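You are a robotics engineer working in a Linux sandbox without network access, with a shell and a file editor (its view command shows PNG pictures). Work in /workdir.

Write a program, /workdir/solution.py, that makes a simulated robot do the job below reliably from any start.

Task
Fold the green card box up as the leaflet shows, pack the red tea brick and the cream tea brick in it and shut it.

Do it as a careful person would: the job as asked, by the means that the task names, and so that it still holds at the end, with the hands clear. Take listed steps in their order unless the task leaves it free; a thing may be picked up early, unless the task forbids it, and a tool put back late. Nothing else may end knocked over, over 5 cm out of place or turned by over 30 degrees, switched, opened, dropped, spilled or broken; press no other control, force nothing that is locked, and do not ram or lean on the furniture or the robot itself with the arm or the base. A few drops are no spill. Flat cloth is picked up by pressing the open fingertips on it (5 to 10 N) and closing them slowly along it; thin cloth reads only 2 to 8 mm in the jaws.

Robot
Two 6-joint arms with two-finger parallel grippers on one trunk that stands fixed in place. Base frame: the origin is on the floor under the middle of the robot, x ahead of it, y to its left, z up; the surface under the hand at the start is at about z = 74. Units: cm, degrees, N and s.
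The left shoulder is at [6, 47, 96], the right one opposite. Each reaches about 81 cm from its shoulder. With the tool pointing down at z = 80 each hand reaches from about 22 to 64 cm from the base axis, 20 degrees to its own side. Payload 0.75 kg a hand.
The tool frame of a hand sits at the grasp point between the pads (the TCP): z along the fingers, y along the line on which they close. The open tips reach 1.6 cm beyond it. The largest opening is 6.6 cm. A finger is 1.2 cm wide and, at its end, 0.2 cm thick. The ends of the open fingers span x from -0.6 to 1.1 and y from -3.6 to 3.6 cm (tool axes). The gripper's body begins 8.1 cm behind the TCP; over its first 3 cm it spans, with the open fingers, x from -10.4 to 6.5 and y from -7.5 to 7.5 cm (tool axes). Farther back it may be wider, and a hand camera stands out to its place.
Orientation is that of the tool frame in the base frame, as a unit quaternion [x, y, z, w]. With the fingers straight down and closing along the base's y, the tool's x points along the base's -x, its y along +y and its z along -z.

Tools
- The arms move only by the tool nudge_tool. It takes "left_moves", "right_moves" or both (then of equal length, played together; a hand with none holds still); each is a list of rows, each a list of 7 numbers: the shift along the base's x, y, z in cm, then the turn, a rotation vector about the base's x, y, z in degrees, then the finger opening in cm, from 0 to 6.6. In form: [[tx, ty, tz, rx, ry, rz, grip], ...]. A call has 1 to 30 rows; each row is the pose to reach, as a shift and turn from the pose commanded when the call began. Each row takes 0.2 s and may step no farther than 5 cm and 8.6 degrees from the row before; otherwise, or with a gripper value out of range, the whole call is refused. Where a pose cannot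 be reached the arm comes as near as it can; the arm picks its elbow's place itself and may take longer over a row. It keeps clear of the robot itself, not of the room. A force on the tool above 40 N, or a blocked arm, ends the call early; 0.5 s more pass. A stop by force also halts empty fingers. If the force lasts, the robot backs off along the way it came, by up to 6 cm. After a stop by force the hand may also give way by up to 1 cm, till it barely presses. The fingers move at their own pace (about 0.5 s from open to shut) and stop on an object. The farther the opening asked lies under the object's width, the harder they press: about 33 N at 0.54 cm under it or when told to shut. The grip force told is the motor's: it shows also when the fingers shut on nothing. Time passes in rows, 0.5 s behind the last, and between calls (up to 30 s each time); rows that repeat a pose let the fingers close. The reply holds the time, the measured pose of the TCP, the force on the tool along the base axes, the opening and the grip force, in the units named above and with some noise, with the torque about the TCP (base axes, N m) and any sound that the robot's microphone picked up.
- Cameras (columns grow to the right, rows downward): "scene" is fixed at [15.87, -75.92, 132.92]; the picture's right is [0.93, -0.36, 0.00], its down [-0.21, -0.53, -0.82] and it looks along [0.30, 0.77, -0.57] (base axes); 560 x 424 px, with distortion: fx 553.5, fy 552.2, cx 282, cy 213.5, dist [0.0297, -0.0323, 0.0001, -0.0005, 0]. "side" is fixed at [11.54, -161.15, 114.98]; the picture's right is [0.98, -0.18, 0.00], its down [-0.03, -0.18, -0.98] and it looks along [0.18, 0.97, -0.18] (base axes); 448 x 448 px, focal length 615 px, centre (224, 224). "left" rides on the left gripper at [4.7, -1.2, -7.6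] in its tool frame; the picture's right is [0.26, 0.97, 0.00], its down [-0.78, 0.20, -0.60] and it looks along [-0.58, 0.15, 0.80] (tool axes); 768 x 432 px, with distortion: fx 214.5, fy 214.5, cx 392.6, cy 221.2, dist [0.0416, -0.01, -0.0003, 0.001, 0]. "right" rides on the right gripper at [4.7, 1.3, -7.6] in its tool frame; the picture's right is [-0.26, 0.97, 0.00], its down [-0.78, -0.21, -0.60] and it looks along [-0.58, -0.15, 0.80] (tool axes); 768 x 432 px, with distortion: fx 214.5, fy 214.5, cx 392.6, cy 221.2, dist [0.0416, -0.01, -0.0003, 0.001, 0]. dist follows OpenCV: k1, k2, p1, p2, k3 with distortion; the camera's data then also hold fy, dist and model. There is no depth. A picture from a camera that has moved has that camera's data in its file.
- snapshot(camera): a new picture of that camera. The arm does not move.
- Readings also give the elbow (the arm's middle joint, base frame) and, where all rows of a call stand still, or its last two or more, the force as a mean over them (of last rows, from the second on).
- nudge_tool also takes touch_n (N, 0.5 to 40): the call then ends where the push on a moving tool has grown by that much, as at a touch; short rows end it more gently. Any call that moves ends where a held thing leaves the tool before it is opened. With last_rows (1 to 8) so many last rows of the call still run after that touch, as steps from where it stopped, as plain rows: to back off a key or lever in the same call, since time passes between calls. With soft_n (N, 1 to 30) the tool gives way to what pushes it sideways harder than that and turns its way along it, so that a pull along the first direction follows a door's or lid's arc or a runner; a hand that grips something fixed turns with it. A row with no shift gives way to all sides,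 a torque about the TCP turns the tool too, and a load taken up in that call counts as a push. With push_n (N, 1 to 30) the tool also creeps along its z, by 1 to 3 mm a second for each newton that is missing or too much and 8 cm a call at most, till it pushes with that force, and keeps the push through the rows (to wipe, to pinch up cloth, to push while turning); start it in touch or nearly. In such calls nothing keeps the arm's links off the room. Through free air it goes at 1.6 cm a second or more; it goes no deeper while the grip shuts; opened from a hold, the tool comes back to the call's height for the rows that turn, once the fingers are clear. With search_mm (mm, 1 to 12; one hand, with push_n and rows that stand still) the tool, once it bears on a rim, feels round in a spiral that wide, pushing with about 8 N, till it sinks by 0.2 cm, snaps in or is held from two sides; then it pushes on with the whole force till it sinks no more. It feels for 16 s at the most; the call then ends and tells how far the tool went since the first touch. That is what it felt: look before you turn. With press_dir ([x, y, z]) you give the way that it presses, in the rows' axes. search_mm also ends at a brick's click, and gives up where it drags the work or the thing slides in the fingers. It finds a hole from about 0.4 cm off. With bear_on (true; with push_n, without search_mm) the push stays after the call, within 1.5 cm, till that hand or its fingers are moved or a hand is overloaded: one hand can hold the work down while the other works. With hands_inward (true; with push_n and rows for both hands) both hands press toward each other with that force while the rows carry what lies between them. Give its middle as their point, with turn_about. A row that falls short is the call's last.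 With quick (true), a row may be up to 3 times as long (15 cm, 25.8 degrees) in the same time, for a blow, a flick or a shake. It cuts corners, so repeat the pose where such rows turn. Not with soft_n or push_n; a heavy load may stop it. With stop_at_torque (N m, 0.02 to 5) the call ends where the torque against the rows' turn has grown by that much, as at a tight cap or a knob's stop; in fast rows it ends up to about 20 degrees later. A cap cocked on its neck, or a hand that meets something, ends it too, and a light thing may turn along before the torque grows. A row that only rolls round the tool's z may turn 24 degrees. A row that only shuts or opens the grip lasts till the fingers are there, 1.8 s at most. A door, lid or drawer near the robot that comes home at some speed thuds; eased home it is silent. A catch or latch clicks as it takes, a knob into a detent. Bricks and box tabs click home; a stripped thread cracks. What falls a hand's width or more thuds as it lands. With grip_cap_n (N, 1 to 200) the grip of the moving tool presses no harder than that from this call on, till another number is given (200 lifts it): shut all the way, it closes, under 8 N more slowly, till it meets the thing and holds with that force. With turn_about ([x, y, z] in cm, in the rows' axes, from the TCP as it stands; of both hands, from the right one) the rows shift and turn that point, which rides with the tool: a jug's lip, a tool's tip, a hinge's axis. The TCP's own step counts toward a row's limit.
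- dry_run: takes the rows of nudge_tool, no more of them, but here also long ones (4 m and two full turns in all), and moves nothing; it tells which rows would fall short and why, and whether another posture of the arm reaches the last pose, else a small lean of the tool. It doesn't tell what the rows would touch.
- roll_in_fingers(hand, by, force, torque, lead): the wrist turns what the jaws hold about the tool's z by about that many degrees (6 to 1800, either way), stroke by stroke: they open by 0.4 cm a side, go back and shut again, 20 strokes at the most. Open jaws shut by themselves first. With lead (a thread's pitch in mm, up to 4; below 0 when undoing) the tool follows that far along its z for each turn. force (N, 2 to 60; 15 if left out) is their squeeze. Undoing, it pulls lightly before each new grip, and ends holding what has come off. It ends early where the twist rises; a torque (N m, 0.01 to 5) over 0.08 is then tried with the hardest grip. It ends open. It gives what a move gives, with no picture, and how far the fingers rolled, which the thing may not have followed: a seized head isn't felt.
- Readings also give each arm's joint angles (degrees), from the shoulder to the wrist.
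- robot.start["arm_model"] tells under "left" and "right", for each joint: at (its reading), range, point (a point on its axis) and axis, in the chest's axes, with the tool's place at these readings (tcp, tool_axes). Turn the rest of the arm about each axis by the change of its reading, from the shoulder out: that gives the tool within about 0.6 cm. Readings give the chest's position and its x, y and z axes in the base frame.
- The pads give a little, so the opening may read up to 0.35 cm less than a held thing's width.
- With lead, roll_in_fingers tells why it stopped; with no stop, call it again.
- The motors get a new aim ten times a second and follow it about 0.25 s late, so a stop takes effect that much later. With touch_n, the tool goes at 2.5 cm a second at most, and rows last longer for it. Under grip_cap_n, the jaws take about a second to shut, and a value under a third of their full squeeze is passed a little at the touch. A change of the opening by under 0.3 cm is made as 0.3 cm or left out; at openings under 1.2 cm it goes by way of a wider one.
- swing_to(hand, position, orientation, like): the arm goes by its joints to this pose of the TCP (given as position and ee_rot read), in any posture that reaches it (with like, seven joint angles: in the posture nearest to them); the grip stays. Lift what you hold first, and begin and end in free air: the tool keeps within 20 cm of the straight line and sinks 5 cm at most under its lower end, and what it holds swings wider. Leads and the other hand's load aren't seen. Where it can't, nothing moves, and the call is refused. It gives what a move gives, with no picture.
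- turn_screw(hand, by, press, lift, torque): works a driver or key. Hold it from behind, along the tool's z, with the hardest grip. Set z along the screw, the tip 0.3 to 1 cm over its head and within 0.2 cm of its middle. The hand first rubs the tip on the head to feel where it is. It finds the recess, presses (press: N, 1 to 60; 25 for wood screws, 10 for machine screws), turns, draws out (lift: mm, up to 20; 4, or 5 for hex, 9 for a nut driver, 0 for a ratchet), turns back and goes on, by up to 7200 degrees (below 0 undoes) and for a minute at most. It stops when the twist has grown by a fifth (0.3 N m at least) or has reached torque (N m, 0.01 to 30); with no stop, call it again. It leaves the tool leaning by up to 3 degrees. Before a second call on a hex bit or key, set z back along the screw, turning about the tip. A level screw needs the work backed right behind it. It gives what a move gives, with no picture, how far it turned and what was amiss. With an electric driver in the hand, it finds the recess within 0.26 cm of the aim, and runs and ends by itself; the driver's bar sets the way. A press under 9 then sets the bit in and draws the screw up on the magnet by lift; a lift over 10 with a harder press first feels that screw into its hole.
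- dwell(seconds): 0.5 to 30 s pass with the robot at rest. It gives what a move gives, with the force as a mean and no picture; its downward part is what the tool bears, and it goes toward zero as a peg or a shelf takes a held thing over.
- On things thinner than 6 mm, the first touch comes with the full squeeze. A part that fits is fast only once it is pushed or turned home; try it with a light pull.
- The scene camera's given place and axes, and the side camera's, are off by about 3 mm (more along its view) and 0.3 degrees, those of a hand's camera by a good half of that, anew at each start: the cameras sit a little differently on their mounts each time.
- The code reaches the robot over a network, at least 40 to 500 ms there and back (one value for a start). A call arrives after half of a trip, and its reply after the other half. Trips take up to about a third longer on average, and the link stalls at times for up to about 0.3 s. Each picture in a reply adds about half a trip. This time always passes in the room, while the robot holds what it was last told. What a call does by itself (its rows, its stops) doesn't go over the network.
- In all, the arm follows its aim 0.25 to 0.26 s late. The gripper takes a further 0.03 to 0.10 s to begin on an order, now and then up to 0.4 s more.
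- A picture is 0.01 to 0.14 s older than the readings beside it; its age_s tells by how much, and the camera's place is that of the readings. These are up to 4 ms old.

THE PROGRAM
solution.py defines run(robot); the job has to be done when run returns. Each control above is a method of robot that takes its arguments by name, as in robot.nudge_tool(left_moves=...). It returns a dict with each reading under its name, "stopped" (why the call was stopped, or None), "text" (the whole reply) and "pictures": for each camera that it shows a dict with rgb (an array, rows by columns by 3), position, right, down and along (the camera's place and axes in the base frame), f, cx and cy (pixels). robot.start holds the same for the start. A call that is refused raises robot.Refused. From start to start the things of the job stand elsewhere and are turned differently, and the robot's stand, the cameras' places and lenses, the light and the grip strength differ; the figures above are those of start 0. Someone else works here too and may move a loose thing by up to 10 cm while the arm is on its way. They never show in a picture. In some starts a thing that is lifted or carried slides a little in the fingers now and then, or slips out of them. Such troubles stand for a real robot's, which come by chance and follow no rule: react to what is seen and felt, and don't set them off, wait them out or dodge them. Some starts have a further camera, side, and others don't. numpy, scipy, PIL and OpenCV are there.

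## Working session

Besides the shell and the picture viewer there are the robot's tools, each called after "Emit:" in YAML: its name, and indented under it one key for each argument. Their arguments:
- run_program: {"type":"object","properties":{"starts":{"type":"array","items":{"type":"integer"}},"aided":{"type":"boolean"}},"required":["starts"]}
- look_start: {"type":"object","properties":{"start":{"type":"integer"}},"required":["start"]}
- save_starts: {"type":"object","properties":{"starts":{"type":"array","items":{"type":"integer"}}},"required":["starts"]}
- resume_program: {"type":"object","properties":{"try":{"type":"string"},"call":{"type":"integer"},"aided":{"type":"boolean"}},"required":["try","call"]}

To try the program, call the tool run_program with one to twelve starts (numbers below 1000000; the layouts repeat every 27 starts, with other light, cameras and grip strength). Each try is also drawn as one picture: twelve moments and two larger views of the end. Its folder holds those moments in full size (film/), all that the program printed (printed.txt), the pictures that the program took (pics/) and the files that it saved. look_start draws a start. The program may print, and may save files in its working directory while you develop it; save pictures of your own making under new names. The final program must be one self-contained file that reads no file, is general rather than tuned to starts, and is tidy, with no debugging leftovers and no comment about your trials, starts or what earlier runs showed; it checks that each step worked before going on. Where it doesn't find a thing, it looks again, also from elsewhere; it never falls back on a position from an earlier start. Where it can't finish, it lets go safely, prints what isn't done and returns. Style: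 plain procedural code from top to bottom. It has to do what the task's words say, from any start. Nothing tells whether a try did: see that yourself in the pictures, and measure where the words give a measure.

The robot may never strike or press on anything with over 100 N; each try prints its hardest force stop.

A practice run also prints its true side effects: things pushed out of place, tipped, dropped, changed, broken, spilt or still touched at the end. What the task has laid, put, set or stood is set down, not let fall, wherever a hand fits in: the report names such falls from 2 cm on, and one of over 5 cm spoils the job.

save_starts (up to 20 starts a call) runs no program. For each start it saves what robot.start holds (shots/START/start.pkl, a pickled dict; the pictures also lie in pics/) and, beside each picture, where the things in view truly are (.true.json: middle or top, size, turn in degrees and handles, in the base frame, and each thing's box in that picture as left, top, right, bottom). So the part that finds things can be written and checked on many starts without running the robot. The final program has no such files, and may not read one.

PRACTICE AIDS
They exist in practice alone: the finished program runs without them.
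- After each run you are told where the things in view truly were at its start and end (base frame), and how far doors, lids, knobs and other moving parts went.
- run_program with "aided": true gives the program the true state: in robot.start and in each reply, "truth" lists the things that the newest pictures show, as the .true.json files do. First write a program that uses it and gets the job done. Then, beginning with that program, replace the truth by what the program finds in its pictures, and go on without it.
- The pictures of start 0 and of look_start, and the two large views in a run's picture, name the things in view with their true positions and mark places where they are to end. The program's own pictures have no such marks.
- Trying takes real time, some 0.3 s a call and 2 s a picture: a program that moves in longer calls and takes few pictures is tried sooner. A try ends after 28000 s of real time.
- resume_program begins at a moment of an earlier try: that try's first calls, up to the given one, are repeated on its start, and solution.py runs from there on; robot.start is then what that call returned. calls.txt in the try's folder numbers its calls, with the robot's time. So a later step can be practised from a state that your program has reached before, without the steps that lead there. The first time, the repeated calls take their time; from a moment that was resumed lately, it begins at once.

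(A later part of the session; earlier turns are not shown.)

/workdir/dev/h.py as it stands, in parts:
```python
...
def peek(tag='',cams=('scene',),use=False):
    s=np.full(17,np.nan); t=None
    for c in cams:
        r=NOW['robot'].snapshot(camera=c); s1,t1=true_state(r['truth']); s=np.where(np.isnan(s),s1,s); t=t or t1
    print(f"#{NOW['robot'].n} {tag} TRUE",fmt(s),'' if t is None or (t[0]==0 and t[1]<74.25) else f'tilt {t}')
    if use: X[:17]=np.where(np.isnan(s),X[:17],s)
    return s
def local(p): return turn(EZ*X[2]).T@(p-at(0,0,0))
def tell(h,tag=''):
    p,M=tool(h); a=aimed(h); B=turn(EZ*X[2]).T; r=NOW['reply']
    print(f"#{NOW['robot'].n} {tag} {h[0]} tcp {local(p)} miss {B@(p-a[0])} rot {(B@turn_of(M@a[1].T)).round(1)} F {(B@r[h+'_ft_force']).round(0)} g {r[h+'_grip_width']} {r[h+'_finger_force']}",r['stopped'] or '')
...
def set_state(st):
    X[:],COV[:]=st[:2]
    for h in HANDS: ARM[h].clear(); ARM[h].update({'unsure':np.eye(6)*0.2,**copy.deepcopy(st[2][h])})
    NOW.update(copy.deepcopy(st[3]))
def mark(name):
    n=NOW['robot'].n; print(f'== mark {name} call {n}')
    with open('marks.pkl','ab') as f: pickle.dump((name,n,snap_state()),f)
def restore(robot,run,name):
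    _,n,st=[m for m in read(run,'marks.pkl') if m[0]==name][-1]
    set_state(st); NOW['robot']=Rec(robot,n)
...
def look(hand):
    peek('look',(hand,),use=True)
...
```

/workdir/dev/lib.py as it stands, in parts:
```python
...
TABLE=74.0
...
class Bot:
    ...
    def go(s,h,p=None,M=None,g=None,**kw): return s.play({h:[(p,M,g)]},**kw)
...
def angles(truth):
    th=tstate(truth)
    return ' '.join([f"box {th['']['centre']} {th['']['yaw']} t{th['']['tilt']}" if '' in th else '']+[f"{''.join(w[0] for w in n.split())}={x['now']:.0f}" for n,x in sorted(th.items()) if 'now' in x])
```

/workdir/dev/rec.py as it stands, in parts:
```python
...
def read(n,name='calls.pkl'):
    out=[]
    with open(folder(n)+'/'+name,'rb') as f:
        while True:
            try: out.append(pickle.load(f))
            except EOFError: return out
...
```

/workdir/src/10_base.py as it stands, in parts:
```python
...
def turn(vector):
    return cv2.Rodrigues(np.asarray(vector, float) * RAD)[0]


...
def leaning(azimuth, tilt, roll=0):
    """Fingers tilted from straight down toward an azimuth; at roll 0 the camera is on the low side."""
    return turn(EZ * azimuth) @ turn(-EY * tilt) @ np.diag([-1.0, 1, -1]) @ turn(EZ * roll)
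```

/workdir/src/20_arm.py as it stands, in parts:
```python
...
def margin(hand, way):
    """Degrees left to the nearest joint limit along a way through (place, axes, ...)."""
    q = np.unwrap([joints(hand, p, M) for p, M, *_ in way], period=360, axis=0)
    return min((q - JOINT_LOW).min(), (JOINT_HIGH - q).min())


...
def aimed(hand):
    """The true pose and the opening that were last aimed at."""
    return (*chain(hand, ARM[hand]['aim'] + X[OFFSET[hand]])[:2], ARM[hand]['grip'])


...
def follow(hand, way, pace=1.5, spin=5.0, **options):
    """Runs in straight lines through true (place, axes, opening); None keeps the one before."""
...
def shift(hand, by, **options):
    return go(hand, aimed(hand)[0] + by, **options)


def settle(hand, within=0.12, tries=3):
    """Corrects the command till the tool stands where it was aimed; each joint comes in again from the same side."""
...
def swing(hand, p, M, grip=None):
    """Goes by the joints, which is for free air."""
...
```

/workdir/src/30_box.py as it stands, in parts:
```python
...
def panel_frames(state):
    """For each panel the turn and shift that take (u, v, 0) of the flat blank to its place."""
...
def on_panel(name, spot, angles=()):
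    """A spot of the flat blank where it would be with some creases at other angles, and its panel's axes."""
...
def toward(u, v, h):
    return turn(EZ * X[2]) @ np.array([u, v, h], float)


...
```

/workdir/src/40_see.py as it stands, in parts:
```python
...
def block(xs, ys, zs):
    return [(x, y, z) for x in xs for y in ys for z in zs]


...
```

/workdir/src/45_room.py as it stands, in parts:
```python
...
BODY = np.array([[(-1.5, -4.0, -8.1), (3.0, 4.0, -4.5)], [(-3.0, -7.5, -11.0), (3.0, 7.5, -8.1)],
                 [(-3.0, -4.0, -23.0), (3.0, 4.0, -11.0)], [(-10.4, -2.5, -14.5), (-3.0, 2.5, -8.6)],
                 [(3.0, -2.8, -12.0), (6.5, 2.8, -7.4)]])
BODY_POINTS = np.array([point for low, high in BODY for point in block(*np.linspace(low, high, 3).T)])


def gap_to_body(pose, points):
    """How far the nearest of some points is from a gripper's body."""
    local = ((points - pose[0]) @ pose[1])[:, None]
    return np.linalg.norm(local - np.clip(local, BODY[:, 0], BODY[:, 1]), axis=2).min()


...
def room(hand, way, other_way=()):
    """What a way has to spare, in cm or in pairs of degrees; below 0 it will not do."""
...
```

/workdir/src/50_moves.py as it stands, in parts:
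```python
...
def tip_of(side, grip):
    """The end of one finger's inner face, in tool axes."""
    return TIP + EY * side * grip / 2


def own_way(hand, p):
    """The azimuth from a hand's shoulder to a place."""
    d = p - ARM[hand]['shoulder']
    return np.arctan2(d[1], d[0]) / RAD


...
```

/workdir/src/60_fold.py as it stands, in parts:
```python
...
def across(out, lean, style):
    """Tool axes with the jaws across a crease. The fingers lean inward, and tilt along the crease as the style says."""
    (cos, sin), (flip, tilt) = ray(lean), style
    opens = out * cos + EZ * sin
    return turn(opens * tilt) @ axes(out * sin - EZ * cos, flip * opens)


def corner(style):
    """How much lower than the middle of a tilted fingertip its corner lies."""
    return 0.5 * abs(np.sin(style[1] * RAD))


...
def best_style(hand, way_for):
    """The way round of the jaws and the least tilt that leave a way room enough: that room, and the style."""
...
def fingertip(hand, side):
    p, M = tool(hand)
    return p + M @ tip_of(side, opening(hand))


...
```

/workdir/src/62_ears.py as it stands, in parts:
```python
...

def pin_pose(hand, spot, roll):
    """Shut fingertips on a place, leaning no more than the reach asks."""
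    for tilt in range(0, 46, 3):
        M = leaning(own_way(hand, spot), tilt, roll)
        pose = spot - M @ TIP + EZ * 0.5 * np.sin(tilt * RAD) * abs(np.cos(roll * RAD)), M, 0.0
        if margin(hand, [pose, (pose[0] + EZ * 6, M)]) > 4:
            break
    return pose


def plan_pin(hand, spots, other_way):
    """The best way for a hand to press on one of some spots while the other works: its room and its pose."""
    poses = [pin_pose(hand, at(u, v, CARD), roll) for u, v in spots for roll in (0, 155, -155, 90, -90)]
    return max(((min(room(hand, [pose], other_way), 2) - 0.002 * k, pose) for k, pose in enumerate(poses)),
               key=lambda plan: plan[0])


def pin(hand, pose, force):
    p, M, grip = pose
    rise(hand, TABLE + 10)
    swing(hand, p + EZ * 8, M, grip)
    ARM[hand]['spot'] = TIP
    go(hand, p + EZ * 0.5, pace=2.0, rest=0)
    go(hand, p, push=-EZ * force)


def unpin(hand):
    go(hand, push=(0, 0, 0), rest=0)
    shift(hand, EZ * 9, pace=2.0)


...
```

```bash
cd /workdir
cat > src/70_front.py <<'E'
# ---------------------------------------------------------------- the double front wall

WALL = ('front', 'top', 'inner')


def on_edge(style, angle, back=0.0):
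    """Tool pose with the outer fingertip against the front panel's edge, the panel raised as a whole to an angle."""
    M = across(toward(1, 0, 0), -15, style)
    cos, sin = ray(angle) * (8.83 + back)
    return at(6.92 + cos, 0, sin + corner(style)) - M @ tip_of(style[0], 5), M, 5.0


def on_inner_wall(style, angles, grip, back=0.0):
    """Tool pose with the fingers on either face of the inner wall."""
    place = on_panel('inner', (13.7 + corner(style), 0), dict(zip(WALL, angles)))[0]
    M = across(toward(1, 0, 0), max(sum(angles), 36) - 90, style)
    return place - M @ TIP - across(toward(1, 0, 0), sum(angles) - 90, (1, 0))[:, 2] * back, M, grip


def rolling(style, angles):
    """Tool pose with the inner fingertip on the inner wall's outer face; the outer one ends behind the front wall."""
    total = sum(angles)
    lean = np.interp(total, (90, 195), (30, 0))
    edge, own = on_panel('inner', (15.75, 0), dict(zip(WALL, angles)))
    cos, sin = ray(max(total, 110 - lean))
    tip = edge - own[:, 2] * (CARD / 2 + np.interp(total, (150, 200), (0.2, 0))) - toward(cos, 0, sin) * 1.1
    behind = (on_panel('front', (11.02, 0), dict(front=angles[0]))[0] - tip) @ toward(1, 0, 0) + CARD / 2
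    grip = np.interp(total, (120, 170, 185, 200), (0, behind + 1, behind + 1, behind))
    M = across(toward(1, 0, 0), -lean, style)
    return tip + EZ * corner(style) - M @ tip_of(-style[0], grip), M, grip
E
cat > solution.py <<'E'
import sys; sys.path.insert(0,'/workdir/dev')
from h import *
def run(robot):
    restore(robot,36,'released'); h='right'; style=(-1,32)
    f0=X[ANGLE['front']]
    go(h,*on_edge(style,f0-8,1.2)); settle(h,0.2)
    ARM[h]['spot']=tip_of(style[0],5)
    go(h,*on_edge(style,f0-6,0),push=toward(-3,0,0))
    follow(h,[on_edge(style,a,np.interp(a,(20,60),(0,-1.2))) for a in np.linspace(f0,62,8)],push=toward(-4,0,0),pace=1); tell(h,'ride'); peek('',(h,))
    go(h,*on_edge(style,35,2),push=(0,0,0)); look(h); mark('raised')
    A=np.array([X[ANGLE[n]] for n in WALL]); B=np.array([0,10,110.])
    spare,style=best_style(h,lambda s:[on_inner_wall(s,a,0) for a in np.linspace(A,B,4)]); print(spare,style,room(h,[on_inner_wall(style,B,0)],[aimed('left')]))
    go(h,*on_inner_wall(style,A,2.0,3.5)); settle(h,0.2)
    go(h,*on_inner_wall(style,A,2.0)); go(h,grip=0); tell(h,'pinch'); peek('',(h,))
    ARM[h]['spot']=TIP+EZ*2
    for k in range(3):
        follow(h,[on_inner_wall(style,A+(B-A)*f,0) for f in np.linspace(k/3,(k+1)/3,6)[1:]],push=-EZ*(11,14,15)[k],spin=7,rest=1 if k<2 else 10); tell(h,'twist'); peek('',(h,))
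    C=np.array([5,3,62.])
    follow(h,[on_inner_wall(style,a,0) for a in np.linspace(B,C,8)[1:]],push=(0,0,0),spin=7); go(h,grip=2.4); go(h,*on_inner_wall(style,C,2.4,4)); look(h); mark('hemmed')
E
```

```text
(no output)
```

Emit:
resume_program:
  try: "runs/036_start20"
  call: 269
  aided: true

```text
start 20: the program ran to its end; ended at 513 s after 21 calls; force stops 0; side effects: brick box lid is still touched; picture: runs/038_start20/film.png
truly, at the start (base frame, cm): green card box middle [40.9, 8.6, 74.1], turned 14.0 degrees; tea brick middle [40.4, -22.4, 74.8], turned -54.0 degrees; green card box inside top [40.9, 8.8, 74.3], turned 14.0 degrees; tea brick middle [54.5, -25.3, 74.8], turned -113.0 degrees; green card box inner wall middle [44.2, -4.7, 74.1], turned to 0.0 degrees (shut 90.0, open 0.0); green card box left side middle [31.5, 6.4, 74.1], turned to 0.0 degrees (shut 90.0, open 0.0); green card box left front ear middle [33.7, -2.5, 74.1], turned to -0.0 degrees (shut 90.0, open 0.0); green card box wall top middle [43.6, -2.4, 74.1], turned to -0.0 degrees (shut 90.0, open 0.0); green card box left back ear middle [29.4, 15.0, 74.1], turned to 0.0 degrees (shut 90.0, open 0.0); green card box front wall middle [43.1, -0.1, 74.1], turned to -0.0 degrees (shut 90.0, open 0.0); green card box back wall middle [38.8, 17.4, 74.1], turned to -0.0 degrees (shut 90.0, open 0.0); green card box left lid wing middle [28.3, 23.8, 74.1], turned to 0.0 degrees (shut 90.0, open 0.0); green card box right front ear middle [52.5, 2.1, 74.1], turned to -0.0 degrees (shut 90.0, open 0.0); green card box lid middle [36.8, 25.6, 74.1], turned to 0.0 degrees (shut 90.0, open 0.0); green card box right side middle [50.4, 10.9, 74.1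], turned to 0.0 degrees (shut 90.0, open 0.0); green card box right back ear middle [48.3, 19.6, 74.1], turned to 0.0 degrees (shut 90.0, open 0.0)
truly, at the end (base frame, cm): green card box middle [42.2, 11.1, 74.2], turned 36.0 degrees; tea brick middle [40.4, -22.4, 74.8], turned -54.0 degrees; green card box inside top [42.1, 11.3, 74.3], turned 36.0 degrees; tea brick middle [54.5, -25.3, 74.8], turned -113.0 degrees; green card box lid middle [31.9, 25.2, 74.1], turned to 0.1 degrees (shut 90.0, open 0.0); green card box inner wall middle [49.4, 1.2, 76.8], turned to 60.9 degrees (shut 90.0, open 0.0); green card box back wall middle [36.9, 18.4, 74.2], turned to -0.1 degrees (shut 90.0, open 0.0); green card box wall top middle [48.8, 2.0, 74.8], turned to 0.2 degrees (shut 90.0, open 0.0); green card box left lid wing middle [24.7, 20.3, 74.2], turned to 0.1 degrees (shut 90.0, open 0.0); green card box front wall middle [47.4, 3.9, 74.5], turned to 8.9 degrees (shut 90.0, open 0.0); green card box left back ear middle [33.4, 13.5, 76.5], turned to 78.4 degrees (shut 90.0, open 0.0); green card box right lid wing middle [38.8, 30.5, 74.2], turned to 0.1 degrees (shut 90.0, open 0.0); green card box left front ear middle [41.9, 2.2, 76.5], turned to 78.9 degrees (shut 90.0, open 0.0); green card box right back ear middle [43.0, 20.4, 76.8], turned to 77.5 degrees (shut 90.0, open 0.0); green card box lid flap middle [27.2, 31.7, 74.1], turned to 0.0 degrees (shut 90.0, open 0.0); green card box right front ear middle [51.3, 8.7, 76.9], turned to 72.1 degrees (shut 90.0, open 0.0)
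truly, parts that move: green card box inner wall turns from 90 (shut) to 0 (open) degrees: 0 at the start, 0 to 109.4 on the way, 60.9 at the end; green card box left side turns from 90 (shut) to 0 (open) degrees: 0 at the start, 0 to 0 on the way, 0 at the end; green card box left front ear turns from 90 (shut) to 0 (open) degrees: -0 at the start, -0 to 85.2 on the way, 78.9 at the end; green card box wall top turns from 90 (shut) to 0 (open) degrees: -0 at the start, -0 to 12.3 on the way, 0.2 at the end; green card box left back ear turns from 90 (shut) to 0 (open) degrees: 0 at the start, 0 to 78.4 on the way, 78.4 at the end; green card box front wall turns from 90 (shut) to 0 (open) degrees: -0 at the start, -0.1 to 54.9 on the way, 8.9 at the end; green card box back wall turns from 90 (shut) to 0 (open) degrees: -0 at the start, -0.6 to 3.3 on the way, -0.1 at the end; green card box left lid wing turns from 90 (shut) to 0 (open) degrees: 0 at the start, 0 to 0.1 on the way, 0.1 at the end
#273 ride r tcp [ 8.21 -0.59  9.07] miss [-0.31  0.03 -0.18] rot [-0.1 -0.1  0.3] F [ 3. -3. -1.] g 5.03 0.7 
#274  TRUE (42.06,11.11,-54.1) front=55 top=8 inner=7 back=3 fe+=75 be+=78 fe-=80 be-=78 tilt (3, 74.6)
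#276 look TRUE (42.06,11.11,-54.1) front=25 fe+=72 be+=78 fe-=79 be-=78 
== mark raised call 276
-1.09317887051435 (-1, 32) -0.4531788705143498
#279 pinch r tcp [14.67 -0.78  3.95] miss [ 0.08 -0.16 -0.25] rot [-0.6 -0.3  0.1] F [ 2. -4.  3.] g 0.2 32.9 
#280  TRUE (42.10,11.11,-53.8) front=16 top=9 inner=11 fe+=72 be+=78 fe-=79 be-=78 
#281 twist r tcp [13.81 -0.94  3.55] miss [ 0.27 -0.31 -1.35] rot [-1.5  0.  -0.6] F [-1.  8.  3.] g 0.2 33.1 
#282  TRUE (42.06,11.11,-54.1) top=12 inner=45 fe+=72 be+=78 fe-=79 be-=78 
#283 twist r tcp [11.96 -0.97  3.94] miss [ 0.28 -0.34 -0.9 ] rot [-1.5 -0.3 -0.9] F [ 2. -8. 13.] g 0.2 32.6 
#284  TRUE (42.06,11.04,-54.4) top=3 inner=86 fe+=72 be+=78 fe-=79 be-=78 
#285 twist r tcp [10.07 -0.78  3.72] miss [ 0.35 -0.15  0.06] rot [-0.1  0.8 -1.6] F [  3. -11.  21.] g 0.2 32.9 
#286  TRUE (42.16,11.11,-54.1) front=3 top=6 inner=109 fe+=72 be+=78 fe-=85 be-=78 
#290 look TRUE (42.16,11.11,-54.1) front=9 inner=61 fe+=72 be+=78 fe-=79 be-=78 
== mark hemmed call 290
```

```bash
cd /workdir; cat > solution.py <<'E'
import sys; sys.path.insert(0,'/workdir/dev')
from h import *
def run(robot):
    restore(robot,38,'hemmed'); h='right'; style=(-1,32)
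    last=np.array([X[ANGLE[n]] for n in WALL])
    p,M,g=rolling(style,last)
    go(h,p+toward(2.5,0,2),M,g); go(h,p+toward(1.0,0,0)); settle(h,0.2)
    for A,F in (((25,8,70),(-4,-1)),((45,10,72),(-4,-3)),((65,10,73),(-3,-5)),((84,12,73),(-1,-7)),((86,30,73),(0,-8)),((88,50,73),(0,-8)),((90,70,75),(0,-7)),((90,85,80),(0,-4)),((90,90,90),(0,-1))):
        way=[rolling(style,a) for a in np.linspace(last,A,4)[1:]]; last=A
        ARM[h]['spot']=tip_of(-style[0],way[-1][2])
        follow(h,way,push=toward(F[0],0,F[1]),pace=0.8); tell(h,f'{A}'); print('   ',local(fingertip(h,-style[0])),[v for k,v in NOW['reply'].items() if 'sound' in k or 'hear' in k],end=' '); peek('',(h,))
    mark('rolled')
    go(h,grip=0,push=(0,0,0),rest=3); tell(h,'squeeze'); print(list(NOW['reply'])); peek('',(h,'left'))
    go(h,grip=4);  peek('open',(h,'left','scene'),use=True); mark('front')
E
```

```text
(no output)
```

Emit:
resume_program:
  try: "runs/038_start20"
  call: 290
  aided: true

```text
start 20: the program ran to its end; ended at 544 s after 28 calls; force stops 0; side effects: brick box lid is still touched; picture: runs/039_start20/film.png
truly, at the start (base frame, cm): green card box middle [40.9, 8.6, 74.1], turned 14.0 degrees; tea brick middle [40.4, -22.4, 74.8], turned -54.0 degrees; green card box inside top [40.9, 8.8, 74.3], turned 14.0 degrees; tea brick middle [54.5, -25.3, 74.8], turned -113.0 degrees; green card box inner wall middle [44.2, -4.7, 74.1], turned to 0.0 degrees (shut 90.0, open 0.0); green card box left side middle [31.5, 6.4, 74.1], turned to 0.0 degrees (shut 90.0, open 0.0); green card box left front ear middle [33.7, -2.5, 74.1], turned to -0.0 degrees (shut 90.0, open 0.0); green card box wall top middle [43.6, -2.4, 74.1], turned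 to -0.0 degrees (shut 90.0, open 0.0); green card box left back ear middle [29.4, 15.0, 74.1], turned to 0.0 degrees (shut 90.0, open 0.0); green card box front wall middle [43.1, -0.1, 74.1], turned to -0.0 degrees (shut 90.0, open 0.0); green card box back wall middle [38.8, 17.4, 74.1], turned to -0.0 degrees (shut 90.0, open 0.0); green card box left lid wing middle [28.3, 23.8, 74.1], turned to 0.0 degrees (shut 90.0, open 0.0); green card box right front ear middle [52.5, 2.1, 74.1], turned to -0.0 degrees (shut 90.0, open 0.0); green card box lid middle [36.8, 25.6, 74.1], turned to 0.0 degrees (shut 90.0, open 0.0); green card box right side middle [50.4, 10.9, 74.1], turned to 0.0 degrees (shut 90.0, open 0.0); green card box right back ear middle [48.3, 19.6, 74.1], turned to 0.0 degrees (shut 90.0, open 0.0)
truly, at the end (base frame, cm): green card box middle [42.2, 11.1, 74.2], turned 36.0 degrees; tea brick middle [40.4, -22.4, 74.8], turned -54.0 degrees; green card box inside top [42.1, 11.2, 74.3], turned 36.0 degrees; tea brick middle [54.5, -25.3, 74.8], turned -113.0 degrees; green card box lid middle [31.9, 25.2, 74.1], turned to 0.1 degrees (shut 90.0, open 0.0); green card box front wall middle [47.4, 3.9, 74.5], turned to 9.2 degrees (shut 90.0, open 0.0); green card box left front ear middle [41.9, 2.2, 76.6], turned to 78.9 degrees (shut 90.0, open 0.0); green card box inner wall middle [48.8, 2.0, 76.9], turned to 88.8 degrees (shut 90.0, open 0.0); green card box wall top middle [48.8, 2.0, 74.9], turned to 1.0 degrees (shut 90.0, open 0.0); green card box back wall middle [36.9, 18.4, 74.1], turned to -0.1 degrees (shut 90.0, open 0.0); green card box right front ear middle [51.2, 8.6, 76.8], turned to 72.1 degrees (shut 90.0, open 0.0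); green card box left lid wing middle [24.7, 20.3, 74.2], turned to 0.1 degrees (shut 90.0, open 0.0); green card box left back ear middle [33.4, 13.4, 76.5], turned to 78.4 degrees (shut 90.0, open 0.0); green card box left side middle [35.7, 6.4, 76.2], turned to 80.3 degrees (shut 90.0, open 0.0); green card box right lid wing middle [38.8, 30.5, 74.2], turned to 0.1 degrees (shut 90.0, open 0.0); green card box right back ear middle [42.8, 20.4, 76.7], turned to 77.5 degrees (shut 90.0, open 0.0)
truly, parts that move: green card box inner wall turns from 90 (shut) to 0 (open) degrees: 0 at the start, 0 to 154.8 on the way, 88.8 at the end; green card box left side turns from 90 (shut) to 0 (open) degrees: 0 at the start, 0 to 81.5 on the way, 80.3 at the end; green card box left front ear turns from 90 (shut) to 0 (open) degrees: -0 at the start, -0 to 89.9 on the way, 78.9 at the end; green card box wall top turns from 90 (shut) to 0 (open) degrees: -0 at the start, -0 to 14.6 on the way, 1 at the end; green card box left back ear turns from 90 (shut) to 0 (open) degrees: 0 at the start, 0 to 78.4 on the way, 78.4 at the end; green card box front wall turns from 90 (shut) to 0 (open) degrees: -0 at the start, -0.1 to 54.9 on the way, 9.2 at the end; green card box back wall turns from 90 (shut) to 0 (open) degrees: -0 at the start, -0.6 to 3.3 on the way, -0.1 at the end; green card box left lid wing turns from 90 (shut) to 0 (open) degrees: 0 at the start, 0 to 0.1 on the way, 0.1 at the end
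ront=38 top=7 inner=101 fe+=72 be+=78 fe-=79 be-=78 
#298 (65, 10, 73) r tcp [ 7.77 -1.31  6.87] miss [-0.02 -0.68 -1.16] rot [-1.7 -0.2  0.6] F [ 4. -8.  2.] g 1.91 0.8 
    [ 6.45 -0.74  5.45] [] #299  TRUE (42.16,11.11,-54.1) front=39 top=7 inner=98 fe+=72 be+=78 fe-=79 be-=78 
#300 (84, 12, 73) r tcp [ 7.39 -1.3   5.86] miss [ 0.77 -0.67 -1.5 ] rot [-2.2 -0.9  0.4] F [ 5. -9.  4.] g 3.98 0.7 
    [ 5.22 -0.74  4.41] [] #301  TRUE (42.17,11.10,-54.0) front=22 top=7 inner=111 fe+=73 be+=78 s-=82 fe-=79 be-=78 
#302 (86, 30, 73) r tcp [ 7.2  -1.25  4.69] miss [ 1.13 -0.62 -1.73] rot [-2.6 -1.1 -0.3] F [ 4. -8.  4.] g 4.02 1.1 
    [ 5.18 -0.68  3.02] [] #303  TRUE (42.17,11.10,-54.0) front=14 top=8 inner=126 fe+=77 be+=78 s-=82 fe-=79 be-=78 
#304 (88, 50, 73) r tcp [ 6.95 -1.16  3.61] miss [ 1.37 -0.53 -1.6 ] rot [-2.4 -0.7 -0.1] F [ 3. -6.  4.] g 3.39 0.6 
    [ 5.28 -0.6   1.9 ] [] #305  TRUE (42.17,11.10,-54.0) front=14 top=8 inner=147 fe+=83 be+=78 s-=82 fe-=83 be-=78 
#306 (90, 70, 75) r tcp [ 6.8  -1.    2.97] miss [ 1.03 -0.37 -1.09] rot [-1.8 -0.7 -0.2] F [ 2. -1.  6.] g 2.57 1.4 
    [ 5.54 -0.42  1.27] [] #307  TRUE (42.17,11.10,-54.0) front=11 top=12 inner=155 fe+=81 be+=78 s-=82 fe-=83 be-=78 
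#308 (90, 85, 80) r tcp [ 6.82 -0.8   2.87] miss [ 0.62 -0.17 -0.53] rot [-1.  -0.2 -0.4] F [-1.  4.  2.] g 1.72 1.2 
    [ 5.97 -0.19  1.2 ] [] #309  TRUE (42.17,11.10,-54.0) front=10 top=15 inner=155 fe+=79 be+=78 s-=81 fe-=83 be-=78 
#310 (90, 90, 90) r tcp [ 6.57 -0.77  2.83] miss [-0.01 -0.14 -0.38] rot [-0.7  0.   0.4] F [-3.  6.  1.] g 1.01 0.1 
    [ 6.06 -0.17  1.16] [] #311  TRUE (42.17,11.10,-54.0) front=9 top=4 inner=137 fe+=77 be+=78 s-=81 fe-=85 be-=78 
== mark rolled call 311
#312 squeeze r tcp [ 6.67 -0.84  2.86] miss [ 0.09 -0.22 -0.35] rot [-0.5 -0.3  0.6] F [-1.  5. -0.] g 0.0 26.2 
['stopped', 'text', 'time_s', 'left_position', 'left_ee_rot', 'left_ft_force', 'left_mean force', 'left_wrist_torque', 'left_grip_width', 'left_finger_force', 'left_joint angles', 'left_elbow', 'right_position', 'right_ee_rot', 'right_ft_force', 'right_mean force', 'right_wrist_torque', 'right_grip_width', 'right_finger_force', 'right_joint angles', 'right_elbow', "right joints allow a turn about the tool's z of", 'chest position', 'chest axes', 'truth', 'pictures']
#314  TRUE (42.17,11.10,-54.0) front=9 inner=89 fe+=72 be+=78 s-=80 fe-=90 be-=78 
#318 open TRUE (42.17,11.10,-54.0) front=9 inner=89 fe+=72 be+=78 s-=80 fe-=79 be-=78 
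== mark front call 318
```

```bash
cd /workdir; python - <<'E'
p='/workdir/src/70_front.py'; s=open(p).read()
s=s[:s.index('def rolling')]+'''def behind_wall(style, angle, back=0.0):
    """Tool pose with the open jaws round the front panel, the outer finger behind the front wall."""
    M = across(toward(1, 0, 0), -30, style)
    cos, sin = ray(max(angle, 55))
    apex = on_panel('front', (11.4, 0), dict(front=angle))[0]
    tip = apex + toward(sin, 0, -cos) * CARD / 2 - toward(cos, 0, sin) * 1.5 + toward(back, 0, 0)
    tip += toward(cos, 0, sin) / sin * max(TABLE + 0.25 - tip[2], 0)
    return tip + EZ * corner(style) - M @ tip_of(style[0], 6.6), M, 6.6


def rolling(style, curl, back=0.0):
    """Tool pose with the outer finger behind the upright front wall and the inner one on the inner wall."""
    inner = np.interp(curl, (0, 150, 180), (max(X[ANGLE['inner']], 60) + 8, max(X[ANGLE['inner']], 65) + 12, 90))
    place, own = on_panel('inner', (14.7, 0), dict(front=90, top=curl - inner, inner=inner))
    tip = place - own[:, 2] * CARD / 2 + EZ * back
    lean = np.interp(curl, (75, 130), (30, 0))
    grip = (at(7.06, 0, 0) - tip) @ toward(1, 0, 0) / np.cos(lean * RAD)
    M = across(toward(1, 0, 0), -lean, style)
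    return tip + EZ * corner(style) - M @ tip_of(-style[0], grip), M, grip
'''
open(p,'w').write(s)
p='/workdir/dev/h.py'; s=open(p).read()
s+='''
def heard(): return [l for l in NOW['reply']['text'].split('\\n') if any(w in l for w in ('sound','click','hear','thud','micro'))]
'''
open(p,'w').write(s)
E
cat > solution.py <<'E'
import sys; sys.path.insert(0,'/workdir/dev')
from h import *
def run(robot):
    restore(robot,38,'hemmed'); h='right'; style=(-1,32)
    last=X[ANGLE['front']]
    p,M,g=behind_wall(style,last,1.0)
    go(h,p+EZ*5.5,M,g); go(h,p+EZ*0.3); settle(h,0.2)
    ARM[h]['spot']=tip_of(style[0],6.6)
    go(h,*behind_wall(style,last),push=toward(-3,0,0))
    for a in (30,60,88):
        c,s=ray(a); follow(h,[behind_wall(style,b) for b in np.linspace(last,a,4)[1:]],push=toward(-5*s-2*c,0,3*c),pace=0.8); last=a
        tell(h,f'{a}'); print('   ',local(fingertip(h,style[0])),end=' '); peek('',(h,))
    mark('up')
    last=X[ANGLE['inner']]+5
    ARM[h]['spot']=TIP
    go(h,*rolling(style,last,0.8),pace=0.8); tell(h,'over'); peek('',(h,))
    for a,F in ((90,(-1,-6)),(115,(0,-7)),(140,(0,-6)),(160,(0,-3)),(180,(0,0))):
        follow(h,[rolling(style,b) for b in np.linspace(last,a,4)[1:]],push=toward(F[0],0,F[1]),pace=0.8); last=a
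        tell(h,f'{a}'); print('   ',local(fingertip(h,-style[0])),heard(),end=' '); peek('',(h,))
    mark('rolled')
    go(h,grip=0,push=(0,0,0),rest=3); tell(h,'squeeze'); print(heard()); peek('',(h,))
    go(h,grip=4);  peek('open',(h,'left','scene'),use=True); mark('front')
E
```

```text
(no output)
```

Emit:
resume_program:
  try: "runs/038_start20"
  call: 290
  aided: true

```text
start 20: the program ran to its end; ended at 547 s after 30 calls; force stops 0; side effects: brick box lid is still touched; picture: runs/040_start20/film.png
truly, at the start (base frame, cm): green card box middle [40.9, 8.6, 74.1], turned 14.0 degrees; tea brick middle [40.4, -22.4, 74.8], turned -54.0 degrees; green card box inside top [40.9, 8.8, 74.3], turned 14.0 degrees; tea brick middle [54.5, -25.3, 74.8], turned -113.0 degrees; green card box inner wall middle [44.2, -4.7, 74.1], turned to 0.0 degrees (shut 90.0, open 0.0); green card box left side middle [31.5, 6.4, 74.1], turned to 0.0 degrees (shut 90.0, open 0.0); green card box left front ear middle [33.7, -2.5, 74.1], turned to -0.0 degrees (shut 90.0, open 0.0); green card box wall top middle [43.6, -2.4, 74.1], turned to -0.0 degrees (shut 90.0, open 0.0); green card box left back ear middle [29.4, 15.0, 74.1], turned to 0.0 degrees (shut 90.0, open 0.0); green card box front wall middle [43.1, -0.1, 74.1], turned to -0.0 degrees (shut 90.0, open 0.0); green card box back wall middle [38.8, 17.4, 74.1], turned to -0.0 degrees (shut 90.0, open 0.0); green card box left lid wing middle [28.3, 23.8, 74.1], turned to 0.0 degrees (shut 90.0, open 0.0); green card box right front ear middle [52.5, 2.1, 74.1], turned to -0.0 degrees (shut 90.0, open 0.0); green card box lid middle [36.8, 25.6, 74.1], turned to 0.0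 degrees (shut 90.0, open 0.0); green card box right side middle [50.4, 10.9, 74.1], turned to 0.0 degrees (shut 90.0, open 0.0); green card box right back ear middle [48.3, 19.6, 74.1], turned to 0.0 degrees (shut 90.0, open 0.0)
truly, at the end (base frame, cm): green card box middle [42.1, 11.0, 74.2], turned 36.0 degrees; tea brick middle [40.4, -22.4, 74.8], turned -54.0 degrees; green card box inside top [42.0, 11.2, 74.3], turned 36.0 degrees; tea brick middle [54.5, -25.3, 74.8], turned -113.0 degrees; green card box lid middle [31.9, 25.2, 74.1], turned to 0.1 degrees (shut 90.0, open 0.0); green card box front wall middle [47.3, 3.7, 74.5], turned to 8.7 degrees (shut 90.0, open 0.0); green card box left front ear middle [41.8, 2.1, 76.5], turned to 78.9 degrees (shut 90.0, open 0.0); green card box wall top middle [48.7, 1.8, 74.8], turned to -1.5 degrees (shut 90.0, open 0.0); green card box back wall middle [36.8, 18.3, 74.2], turned to -0.1 degrees (shut 90.0, open 0.0); green card box inner wall middle [49.5, 0.6, 76.5], turned to 47.6 degrees (shut 90.0, open 0.0); green card box right front ear middle [51.2, 8.5, 76.9], turned to 72.1 degrees (shut 90.0, open 0.0); green card box left lid wing middle [24.7, 20.3, 74.2], turned to 0.1 degrees (shut 90.0, open 0.0); green card box left back ear middle [33.4, 13.4, 76.5], turned to 78.4 degrees (shut 90.0, open 0.0); green card box left side middle [35.6, 6.4, 76.2], turned to 81.5 degrees (shut 90.0, open 0.0); green card box right lid wing middle [38.9, 30.5, 74.2], turned to 0.1 degrees (shut 90.0, open 0.0); green card box right back ear middle [42.9, 20.3, 76.8], turned to 77.5 degrees (shut 90.0, open 0.0)
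truly, parts that move: green card box inner wall turns from 90 (shut) to 0 (open) degrees: 0 at the start, 0 to 60.9 on the way, 47.6 at the end; green card box left side turns from 90 (shut) to 0 (open) degrees: 0 at the start, 0 to 89.6 on the way, 81.5 at the end; green card box left front ear turns from 90 (shut) to 0 (open) degrees: -0 at the start, -0 to 88.8 on the way, 78.9 at the end; green card box wall top turns from 90 (shut) to 0 (open) degrees: -0 at the start, -3 to 0.2 on the way, -1.5 at the end; green card box left back ear turns from 90 (shut) to 0 (open) degrees: 0 at the start, 0 to 78.4 on the way, 78.4 at the end; green card box front wall turns from 90 (shut) to 0 (open) degrees: -0 at the start, -0 to 8.9 on the way, 8.7 at the end; green card box back wall turns from 90 (shut) to 0 (open) degrees: -0 at the start, -0.1 to -0 on the way, -0.1 at the end; green card box left lid wing turns from 90 (shut) to 0 (open) degrees: 0 at the start, 0 to 0.1 on the way, 0.1 at the end
#297 30 r tcp [ 6.33 -1.13  4.56] miss [-1.7  -0.51  0.14] rot [-0.1  0.7  1. ] F [ 0.  1. -3.] g 6.55 0.1 
    [ 8.28 -0.48  1.45] #298  TRUE (42.10,11.01,-54.5) front=9 top=-2 inner=48 fe+=72 be+=78 s-=82 fe-=79 be-=78 
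#299 60 r tcp [ 4.29 -1.34  5.97] miss [-2.21 -0.72 -0.03] rot [-0.3  0.8  1.6] F [ 1. -1. -3.] g 6.55 0.1 
    [ 6.24 -0.68  2.86] #300  TRUE (42.10,11.01,-54.5) front=9 top=-2 inner=48 fe+=72 be+=78 s-=82 fe-=79 be-=78 
#301 88 r tcp [ 3.16 -1.37  6.43] miss [-1.97 -0.74 -0.03] rot [-0.4  0.9  1.3] F [ 2. -6.  1.] g 6.55 0.0 
    [ 5.1  -0.72  3.32] #302  TRUE (42.10,11.01,-54.5) front=9 top=-2 inner=48 fe+=72 be+=78 s-=82 fe-=79 be-=78 
== mark up call 302
#303 over r tcp [ 3.98 -1.58  7.64] miss [-2.54 -0.96 -0.33] rot [-0.5  0.6  1.7] F [-2.  7. -3.] g 3.16 0.0 
#304  TRUE (42.10,11.01,-54.5) front=9 top=-2 inner=48 fe+=72 be+=78 s-=82 fe-=79 be-=78 
#305 90 r tcp [ 5.99 -1.52  4.48] miss [-0.02 -0.9  -1.69] rot [-2.1 -0.1  0.3] F [ 3. -5.  1.] g 3.47 0.1 
    [ 3.76 -0.94  3.55] [] #306  TRUE (42.10,11.01,-54.5) front=9 top=-2 inner=48 fe+=72 be+=78 s-=82 fe-=76 be-=78 
#307 115 r tcp [ 6.28 -1.29  3.54] miss [ 0.66 -0.67 -1.74] rot [-2.1 -0.1 -0.2] F [ 3. -6.  3.] g 3.47 0.1 
    [ 4.33 -0.72  2.12] [] #308  TRUE (42.10,11.01,-54.5) front=9 top=-2 inner=48 fe+=72 be+=78 s-=84 fe-=75 be-=78 
#309 140 r tcp [ 6.54 -1.13  3.03] miss [ 0.87 -0.5  -1.22] rot [-1.7 -0.1 -0.5] F [ 3. -1.  4.] g 2.77 0.2 
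    [ 5.16 -0.54  1.35] [] #310  TRUE (42.10,11.01,-54.5) front=9 top=-2 inner=48 fe+=72 be+=78 s-=87 fe-=76 be-=78 
#311 160 r tcp [ 6.48 -0.93  2.91] miss [ 0.4  -0.3  -0.61] rot [-1.1  0.3 -0.5] F [-1.  3.  1.] g 1.99 0.5 
    [ 5.48 -0.33  1.24] [] #312  TRUE (42.10,11.01,-54.5) front=9 top=-2 inner=48 fe+=72 be+=78 s-=89 fe-=81 be-=78 
#313 180 r tcp [ 6.73 -0.83  2.85] miss [ 0.15 -0.21 -0.31] rot [-0.2 -0.   0.5] F [-4.  9. -2.] g 0.9 0.2 
    [ 6.28 -0.22  1.18] [] #314  TRUE (42.10,11.01,-54.5) front=9 top=-2 inner=48 fe+=72 be+=78 s-=90 fe-=84 be-=78 
== mark rolled call 314
#315 squeeze r tcp [ 6.86 -0.81  2.93] miss [ 0.28 -0.19 -0.24] rot [-0.1  0.   0.2] F [-3.  8. -2.] g 0.0 25.9 
[]
#316  TRUE (42.10,11.01,-54.5) front=9 top=-2 inner=48 fe+=72 be+=78 s-=88 fe-=89 be-=78 
#320 open TRUE (42.10,11.01,-54.5) front=9 top=-2 inner=48 fe+=72 be+=78 s-=82 fe-=79 be-=78 
== mark front call 320
```

```bash
cd /workdir; python - <<'E'
p='/workdir/solution.py'; s=open(p).read()
s=s.replace("go(h,p+EZ*5.5,M,g); go(h,p+EZ*0.3); settle(h,0.2)","go(h,p-M[:,2]*8,M,g); go(h,p+EZ*0.3); settle(h,0.2)")
s=s.replace("    mark('up')\n","    mark('up')\n    if peek('',(h,))[ANGLE['front']]<60: return\n")
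open(p,'w').write(s)
E
```

```text
(no output)
```

Emit:
resume_program:
  try: "runs/038_start20"
  call: 290
  aided: true

```text
start 20: the program ran to its end; ended at 526 s after 11 calls; force stops 0; side effects: brick box front is still touched; brick box roll is still touched; brick box lid is still touched; brick box inner is still touched; picture: runs/041_start20/film.png
truly, at the start (base frame, cm): green card box middle [40.9, 8.6, 74.1], turned 14.0 degrees; tea brick middle [40.4, -22.4, 74.8], turned -54.0 degrees; green card box inside top [40.9, 8.8, 74.3], turned 14.0 degrees; tea brick middle [54.5, -25.3, 74.8], turned -113.0 degrees; green card box inner wall middle [44.2, -4.7, 74.1], turned to 0.0 degrees (shut 90.0, open 0.0); green card box left side middle [31.5, 6.4, 74.1], turned to 0.0 degrees (shut 90.0, open 0.0); green card box left front ear middle [33.7, -2.5, 74.1], turned to -0.0 degrees (shut 90.0, open 0.0); green card box wall top middle [43.6, -2.4, 74.1], turned to -0.0 degrees (shut 90.0, open 0.0); green card box left back ear middle [29.4, 15.0, 74.1], turned to 0.0 degrees (shut 90.0, open 0.0); green card box front wall middle [43.1, -0.1, 74.1], turned to -0.0 degrees (shut 90.0, open 0.0); green card box back wall middle [38.8, 17.4, 74.1], turned to -0.0 degrees (shut 90.0, open 0.0); green card box left lid wing middle [28.3, 23.8, 74.1], turned to 0.0 degrees (shut 90.0, open 0.0); green card box right front ear middle [52.5, 2.1, 74.1], turned to -0.0 degrees (shut 90.0, open 0.0); green card box lid middle [36.8, 25.6, 74.1], turned to 0.0 degrees (shut 90.0, open 0.0); green card box right side middle [50.4, 10.9, 74.1], turned to 0.0 degrees (shut 90.0, open 0.0); green card box right back ear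 middle [48.3, 19.6, 74.1], turned to 0.0 degrees (shut 90.0, open 0.0)
truly, at the end (base frame, cm): green card box middle [42.0, 11.3, 76.3], turned 36.0 degrees; tea brick middle [40.4, -22.4, 74.8], turned -54.0 degrees; green card box inside top [41.9, 11.5, 76.4], turned 36.0 degrees; tea brick middle [54.5, -25.3, 74.8], turned -113.0 degrees; green card box lid middle [31.9, 25.2, 74.1], turned to 6.3 degrees (shut 90.0, open 0.0); green card box front wall middle [46.7, 4.9, 79.6], turned to 38.5 degrees (shut 90.0, open 0.0); green card box wall top middle [47.6, 3.7, 81.5], turned to 1.5 degrees (shut 90.0, open 0.0); green card box left front ear middle [41.3, 3.0, 80.4], turned to 78.8 degrees (shut 90.0, open 0.0); green card box inner wall middle [47.1, 4.3, 83.6], turned to 64.1 degrees (shut 90.0, open 0.0); green card box back wall middle [36.9, 18.4, 74.4], turned to 8.0 degrees (shut 90.0, open 0.0); green card box right front ear middle [50.7, 9.6, 80.7], turned to 72.0 degrees (shut 90.0, open 0.0); green card box left lid wing middle [24.7, 20.3, 74.2], turned to 0.1 degrees (shut 90.0, open 0.0); green card box left back ear middle [33.1, 13.9, 76.8], turned to 78.3 degrees (shut 90.0, open 0.0); green card box left side middle [35.3, 7.0, 78.3], turned to 81.4 degrees (shut 90.0, open 0.0); green card box right lid wing middle [38.8, 30.5, 74.2], turned to 0.1 degrees (shut 90.0, open 0.0); green card box right back ear middle [42.6, 21.0, 77.1], turned to 77.5 degrees (shut 90.0, open 0.0)
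truly, parts that move: green card box inner wall turns from 90 (shut) to 0 (open) degrees: 0 at the start, 0 to 64.1 on the way, 64.1 at the end; green card box left side turns from 90 (shut) to 0 (open) degrees: 0 at the start, 0 to 81.4 on the way, 81.4 at the end; green card box left front ear turns from 90 (shut) to 0 (open) degrees: -0 at the start, -0 to 78.9 on the way, 78.8 at the end; green card box wall top turns from 90 (shut) to 0 (open) degrees: -0 at the start, -0 to 1.5 on the way, 1.5 at the end; green card box left back ear turns from 90 (shut) to 0 (open) degrees: 0 at the start, 0 to 78.4 on the way, 78.3 at the end; green card box front wall turns from 90 (shut) to 0 (open) degrees: -0 at the start, -0 to 38.5 on the way, 38.5 at the end; green card box back wall turns from 90 (shut) to 0 (open) degrees: -0 at the start, -0.1 to 8 on the way, 8 at the end; green card box left lid wing turns from 90 (shut) to 0 (open) degrees: 0 at the start, 0 to 0.1 on the way, 0.1 at the end
#295 30 r tcp [ 7.76 -0.4   4.7 ] miss [-0.26  0.23  0.28] rot [ 0.8  0.1 -0.2] F [ 2.  1. -2.] g 6.59 0.8 
    [9.78 0.27 1.62] #296  TRUE (42.16,11.14,-53.9) front=30 inner=61 back=3 lid=2 fe+=72 be+=78 fe-=79 be-=78 tilt (4, 74.8)
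#297 60 r tcp [ 5.53 -0.79  6.28] miss [-0.97 -0.17  0.28] rot [0.5 0.5 0.5] F [ 4. -1. -3.] g 6.59 1.5 
    [ 7.52 -0.12  3.18] #298  TRUE (42.07,11.28,-54.1) front=33 inner=61 back=7 lid=6 fe+=72 be+=78 s-=81 fe-=79 be-=78 tilt (13, 76.1)
#299 88 r tcp [ 4.68 -0.67  6.59] miss [-0.45 -0.05  0.13] rot [ 0.3  0.7 -0.3] F [ 5. -8.  3.] g 6.59 1.2 
    [ 6.67 -0.04  3.48] #300  TRUE (42.02,11.31,-53.9) front=38 top=2 inner=64 back=8 lid=6 fe+=72 be+=78 s-=81 fe-=79 be-=78 tilt (14, 76.3)
== mark up call 300
#301  TRUE (42.02,11.31,-53.9) front=38 top=2 inner=64 back=8 lid=6 fe+=72 be+=78 s-=81 fe-=79 be-=78 tilt (14, 76.3)
```

```bash
cd /workdir; python - <<'E'
p='/workdir/src/45_room.py'; s=open(p).read()
s=s.replace('''def gap_to_body(pose, points):
    """How far the nearest of some points is from a gripper's body."""
    local = ((points - pose[0]) @ pose[1])[:, None]
    return np.linalg.norm(local - np.clip(local, BODY[:, 0], BODY[:, 1]), axis=2).min()
''','''SHUT_FINGERS = np.array([[(-0.5, -1.0, -1.0), (1.4, 1.0, 0.5)], [(-1.0, -1.8, -3.0), (2.1, 1.8, -1.0)],
                         [(-1.4, -2.5, -8.1), (3.0, 2.5, -3.0)]])


def gap_to_body(pose, points, boxes=BODY):
    """How far the nearest of some points is from a gripper's body."""
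    local = ((points - pose[0]) @ pose[1])[:, None]
    return np.linalg.norm(local - np.clip(local, boxes[:, 0], boxes[:, 1]), axis=2).min(initial=99)


def raised_card():
    """Points along the edges of the card that stand up from the table."""
    turns, shifts = panel_frames(X)
    points = np.einsum('nij,nj->ni', turns[EDGE_PANEL, :, :2], EDGE_POINT) + shifts[EDGE_PANEL]
    return points[points[:, 2] > TABLE + 1]
''').replace("BODY_POINTS = np.array([point for low, high in BODY for point in block(*np.linspace(low, high, 3).T)])\n\n\nSHUT","BODY_POINTS = np.array([point for low, high in BODY for point in block(*np.linspace(low, high, 3).T)])\nSHUT")
open(p,'w').write(s)
p='/workdir/src/62_ears.py'; s=open(p).read()
a=s.index('def pin_pose'); b=s.index('def pin(hand')
s=s[:a]+'''def plan_pin(hand, spots, other_way):
    """The best way for a hand to press its shut fingers on one of some spots while the other works: room and pose."""
    best, card = (-np.inf, None), raised_card()
    for k, (u, v) in enumerate(spots):
        for tilt in range(0, 43, 6):
            for roll in (0, 155, -155, 90, -90):
                M = leaning(own_way(hand, at(u, v, 0)), tilt, roll)
                p = at(u, v, CARD + 0.5 * np.sin(tilt * RAD) * abs(np.cos(roll * RAD))) - M @ TIP
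                most = min(1.5, margin(hand, [(p, M), (p - M[:, 2] * 6, M)]) / 2 - 1) - 0.1 * k - 0.005 * tilt
                if most > best[0]:
                    spare = min(most, room(hand, [(p, M)], other_way),
                                3 * gap_to_body((p, M), card, np.vstack([BODY, SHUT_FINGERS])) - 1)
                    best = (spare, (p, M, 0.0)) if spare > best[0] else best
    return best


'''+s[b:]
s=s.replace('''    swing(hand, p + EZ * 8, M, grip)
''','''    swing(hand, p - M[:, 2] * 3 + EZ * 6, M, grip)
''').replace("go(hand, p + EZ * 0.5, pace=2.0, rest=0)","follow(hand, [(p - M[:, 2] * 3 + EZ * 2, M, grip), (p + EZ * 0.5, M, grip)], pace=2.0, rest=0)")
s=s.replace("    shift(hand, EZ * 9, pace=2.0)\n","    shift(hand, EZ * 6 - aimed(hand)[1][:, 2] * 4, pace=2.0)\n")
open(p,'w').write(s)
E
cat > dev/t9.py <<'E'
import sys; sys.path.insert(0,'/workdir/dev')
from h import *
st=[m for m in read(38,'marks.pkl') if m[0]=='hemmed'][-1][2]; set_state(st); style=(-1,32)
way=[behind_wall(style,a) for a in (9,50,88)]+[rolling(style,c) for c in (70,100,130,180)]
tw=[on_inner_wall(style,(0,10,110),0)]
for spots in ([(0,0)],[(0,4)],[(-1.5,0)],[(-1.5,4)],[(-3,0)],[(-3,4)]):
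  for w in (way,way[:4],way+tw):
    t=time.time(); sp,pose=plan_pin('left',spots,w); print(spots,round(sp,1),(turn(EZ*X[2]).T@pose[1][:,[0,2]]).T.round(1).tolist(),round(time.time()-t,2),end=' | ')
  print()
E
python dev/t9.py
```

```text
[(0, 0)] -2.5 [[-1.0, -0.2, -0.1], [0.1, 0.0, -1.0]] 0.07 | [(0, 0)] -0.8 [[0.9, -0.3, 0.4], [0.4, 0.1, -0.9]] 0.04 | [(0, 0)] -2.5 [[-1.0, -0.2, -0.1], [0.1, 0.0, -1.0]] 0.08 | 
[(0, 4)] -1.2 [[0.9, -0.2, 0.4], [0.4, 0.1, -0.9]] 0.07 | [(0, 4)] 1.2 [[0.2, -1.0, -0.0], [0.4, 0.1, -0.9]] 0.04 | [(0, 4)] -2.5 [[-1.0, -0.2, 0.0], [0.0, 0.0, -1.0]] 0.09 | 
[(-1.5, 0)] -2.5 [[-1.0, -0.2, 0.0], [0.0, 0.0, -1.0]] 0.08 | [(-1.5, 0)] 0.2 [[0.9, -0.3, 0.4], [0.4, 0.1, -0.9]] 0.05 | [(-1.5, 0)] -2.5 [[-1.0, -0.2, 0.0], [0.0, 0.0, -1.0]] 0.08 | 
[(-1.5, 4)] -0.9 [[0.9, -0.2, 0.3], [0.3, 0.1, -1.0]] 0.07 | [(-1.5, 4)] 1.0 [[0.9, -0.2, 0.3], [0.3, 0.1, -1.0]] 0.05 | [(-1.5, 4)] -1.4 [[0.9, -0.2, 0.4], [0.4, 0.1, -0.9]] 0.09 | 
[(-3, 0)] -2.4 [[0.9, -0.3, 0.4], [0.4, 0.1, -0.9]] 0.08 | [(-3, 0)] 1.1 [[0.9, -0.3, 0.3], [0.3, 0.1, -1.0]] 0.04 | [(-3, 0)] -2.4 [[0.9, -0.3, 0.4], [0.4, 0.1, -0.9]] 0.1 | 
[(-3, 4)] -0.6 [[1.0, -0.2, 0.2], [0.2, 0.1, -1.0]] 0.09 | [(-3, 4)] 1.4 [[1.0, -0.2, 0.2], [0.2, 0.1, -1.0]] 0.03 | [(-3, 4)] -1.2 [[0.9, -0.2, 0.4], [0.4, 0.1, -0.9]] 0.11 | 
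```

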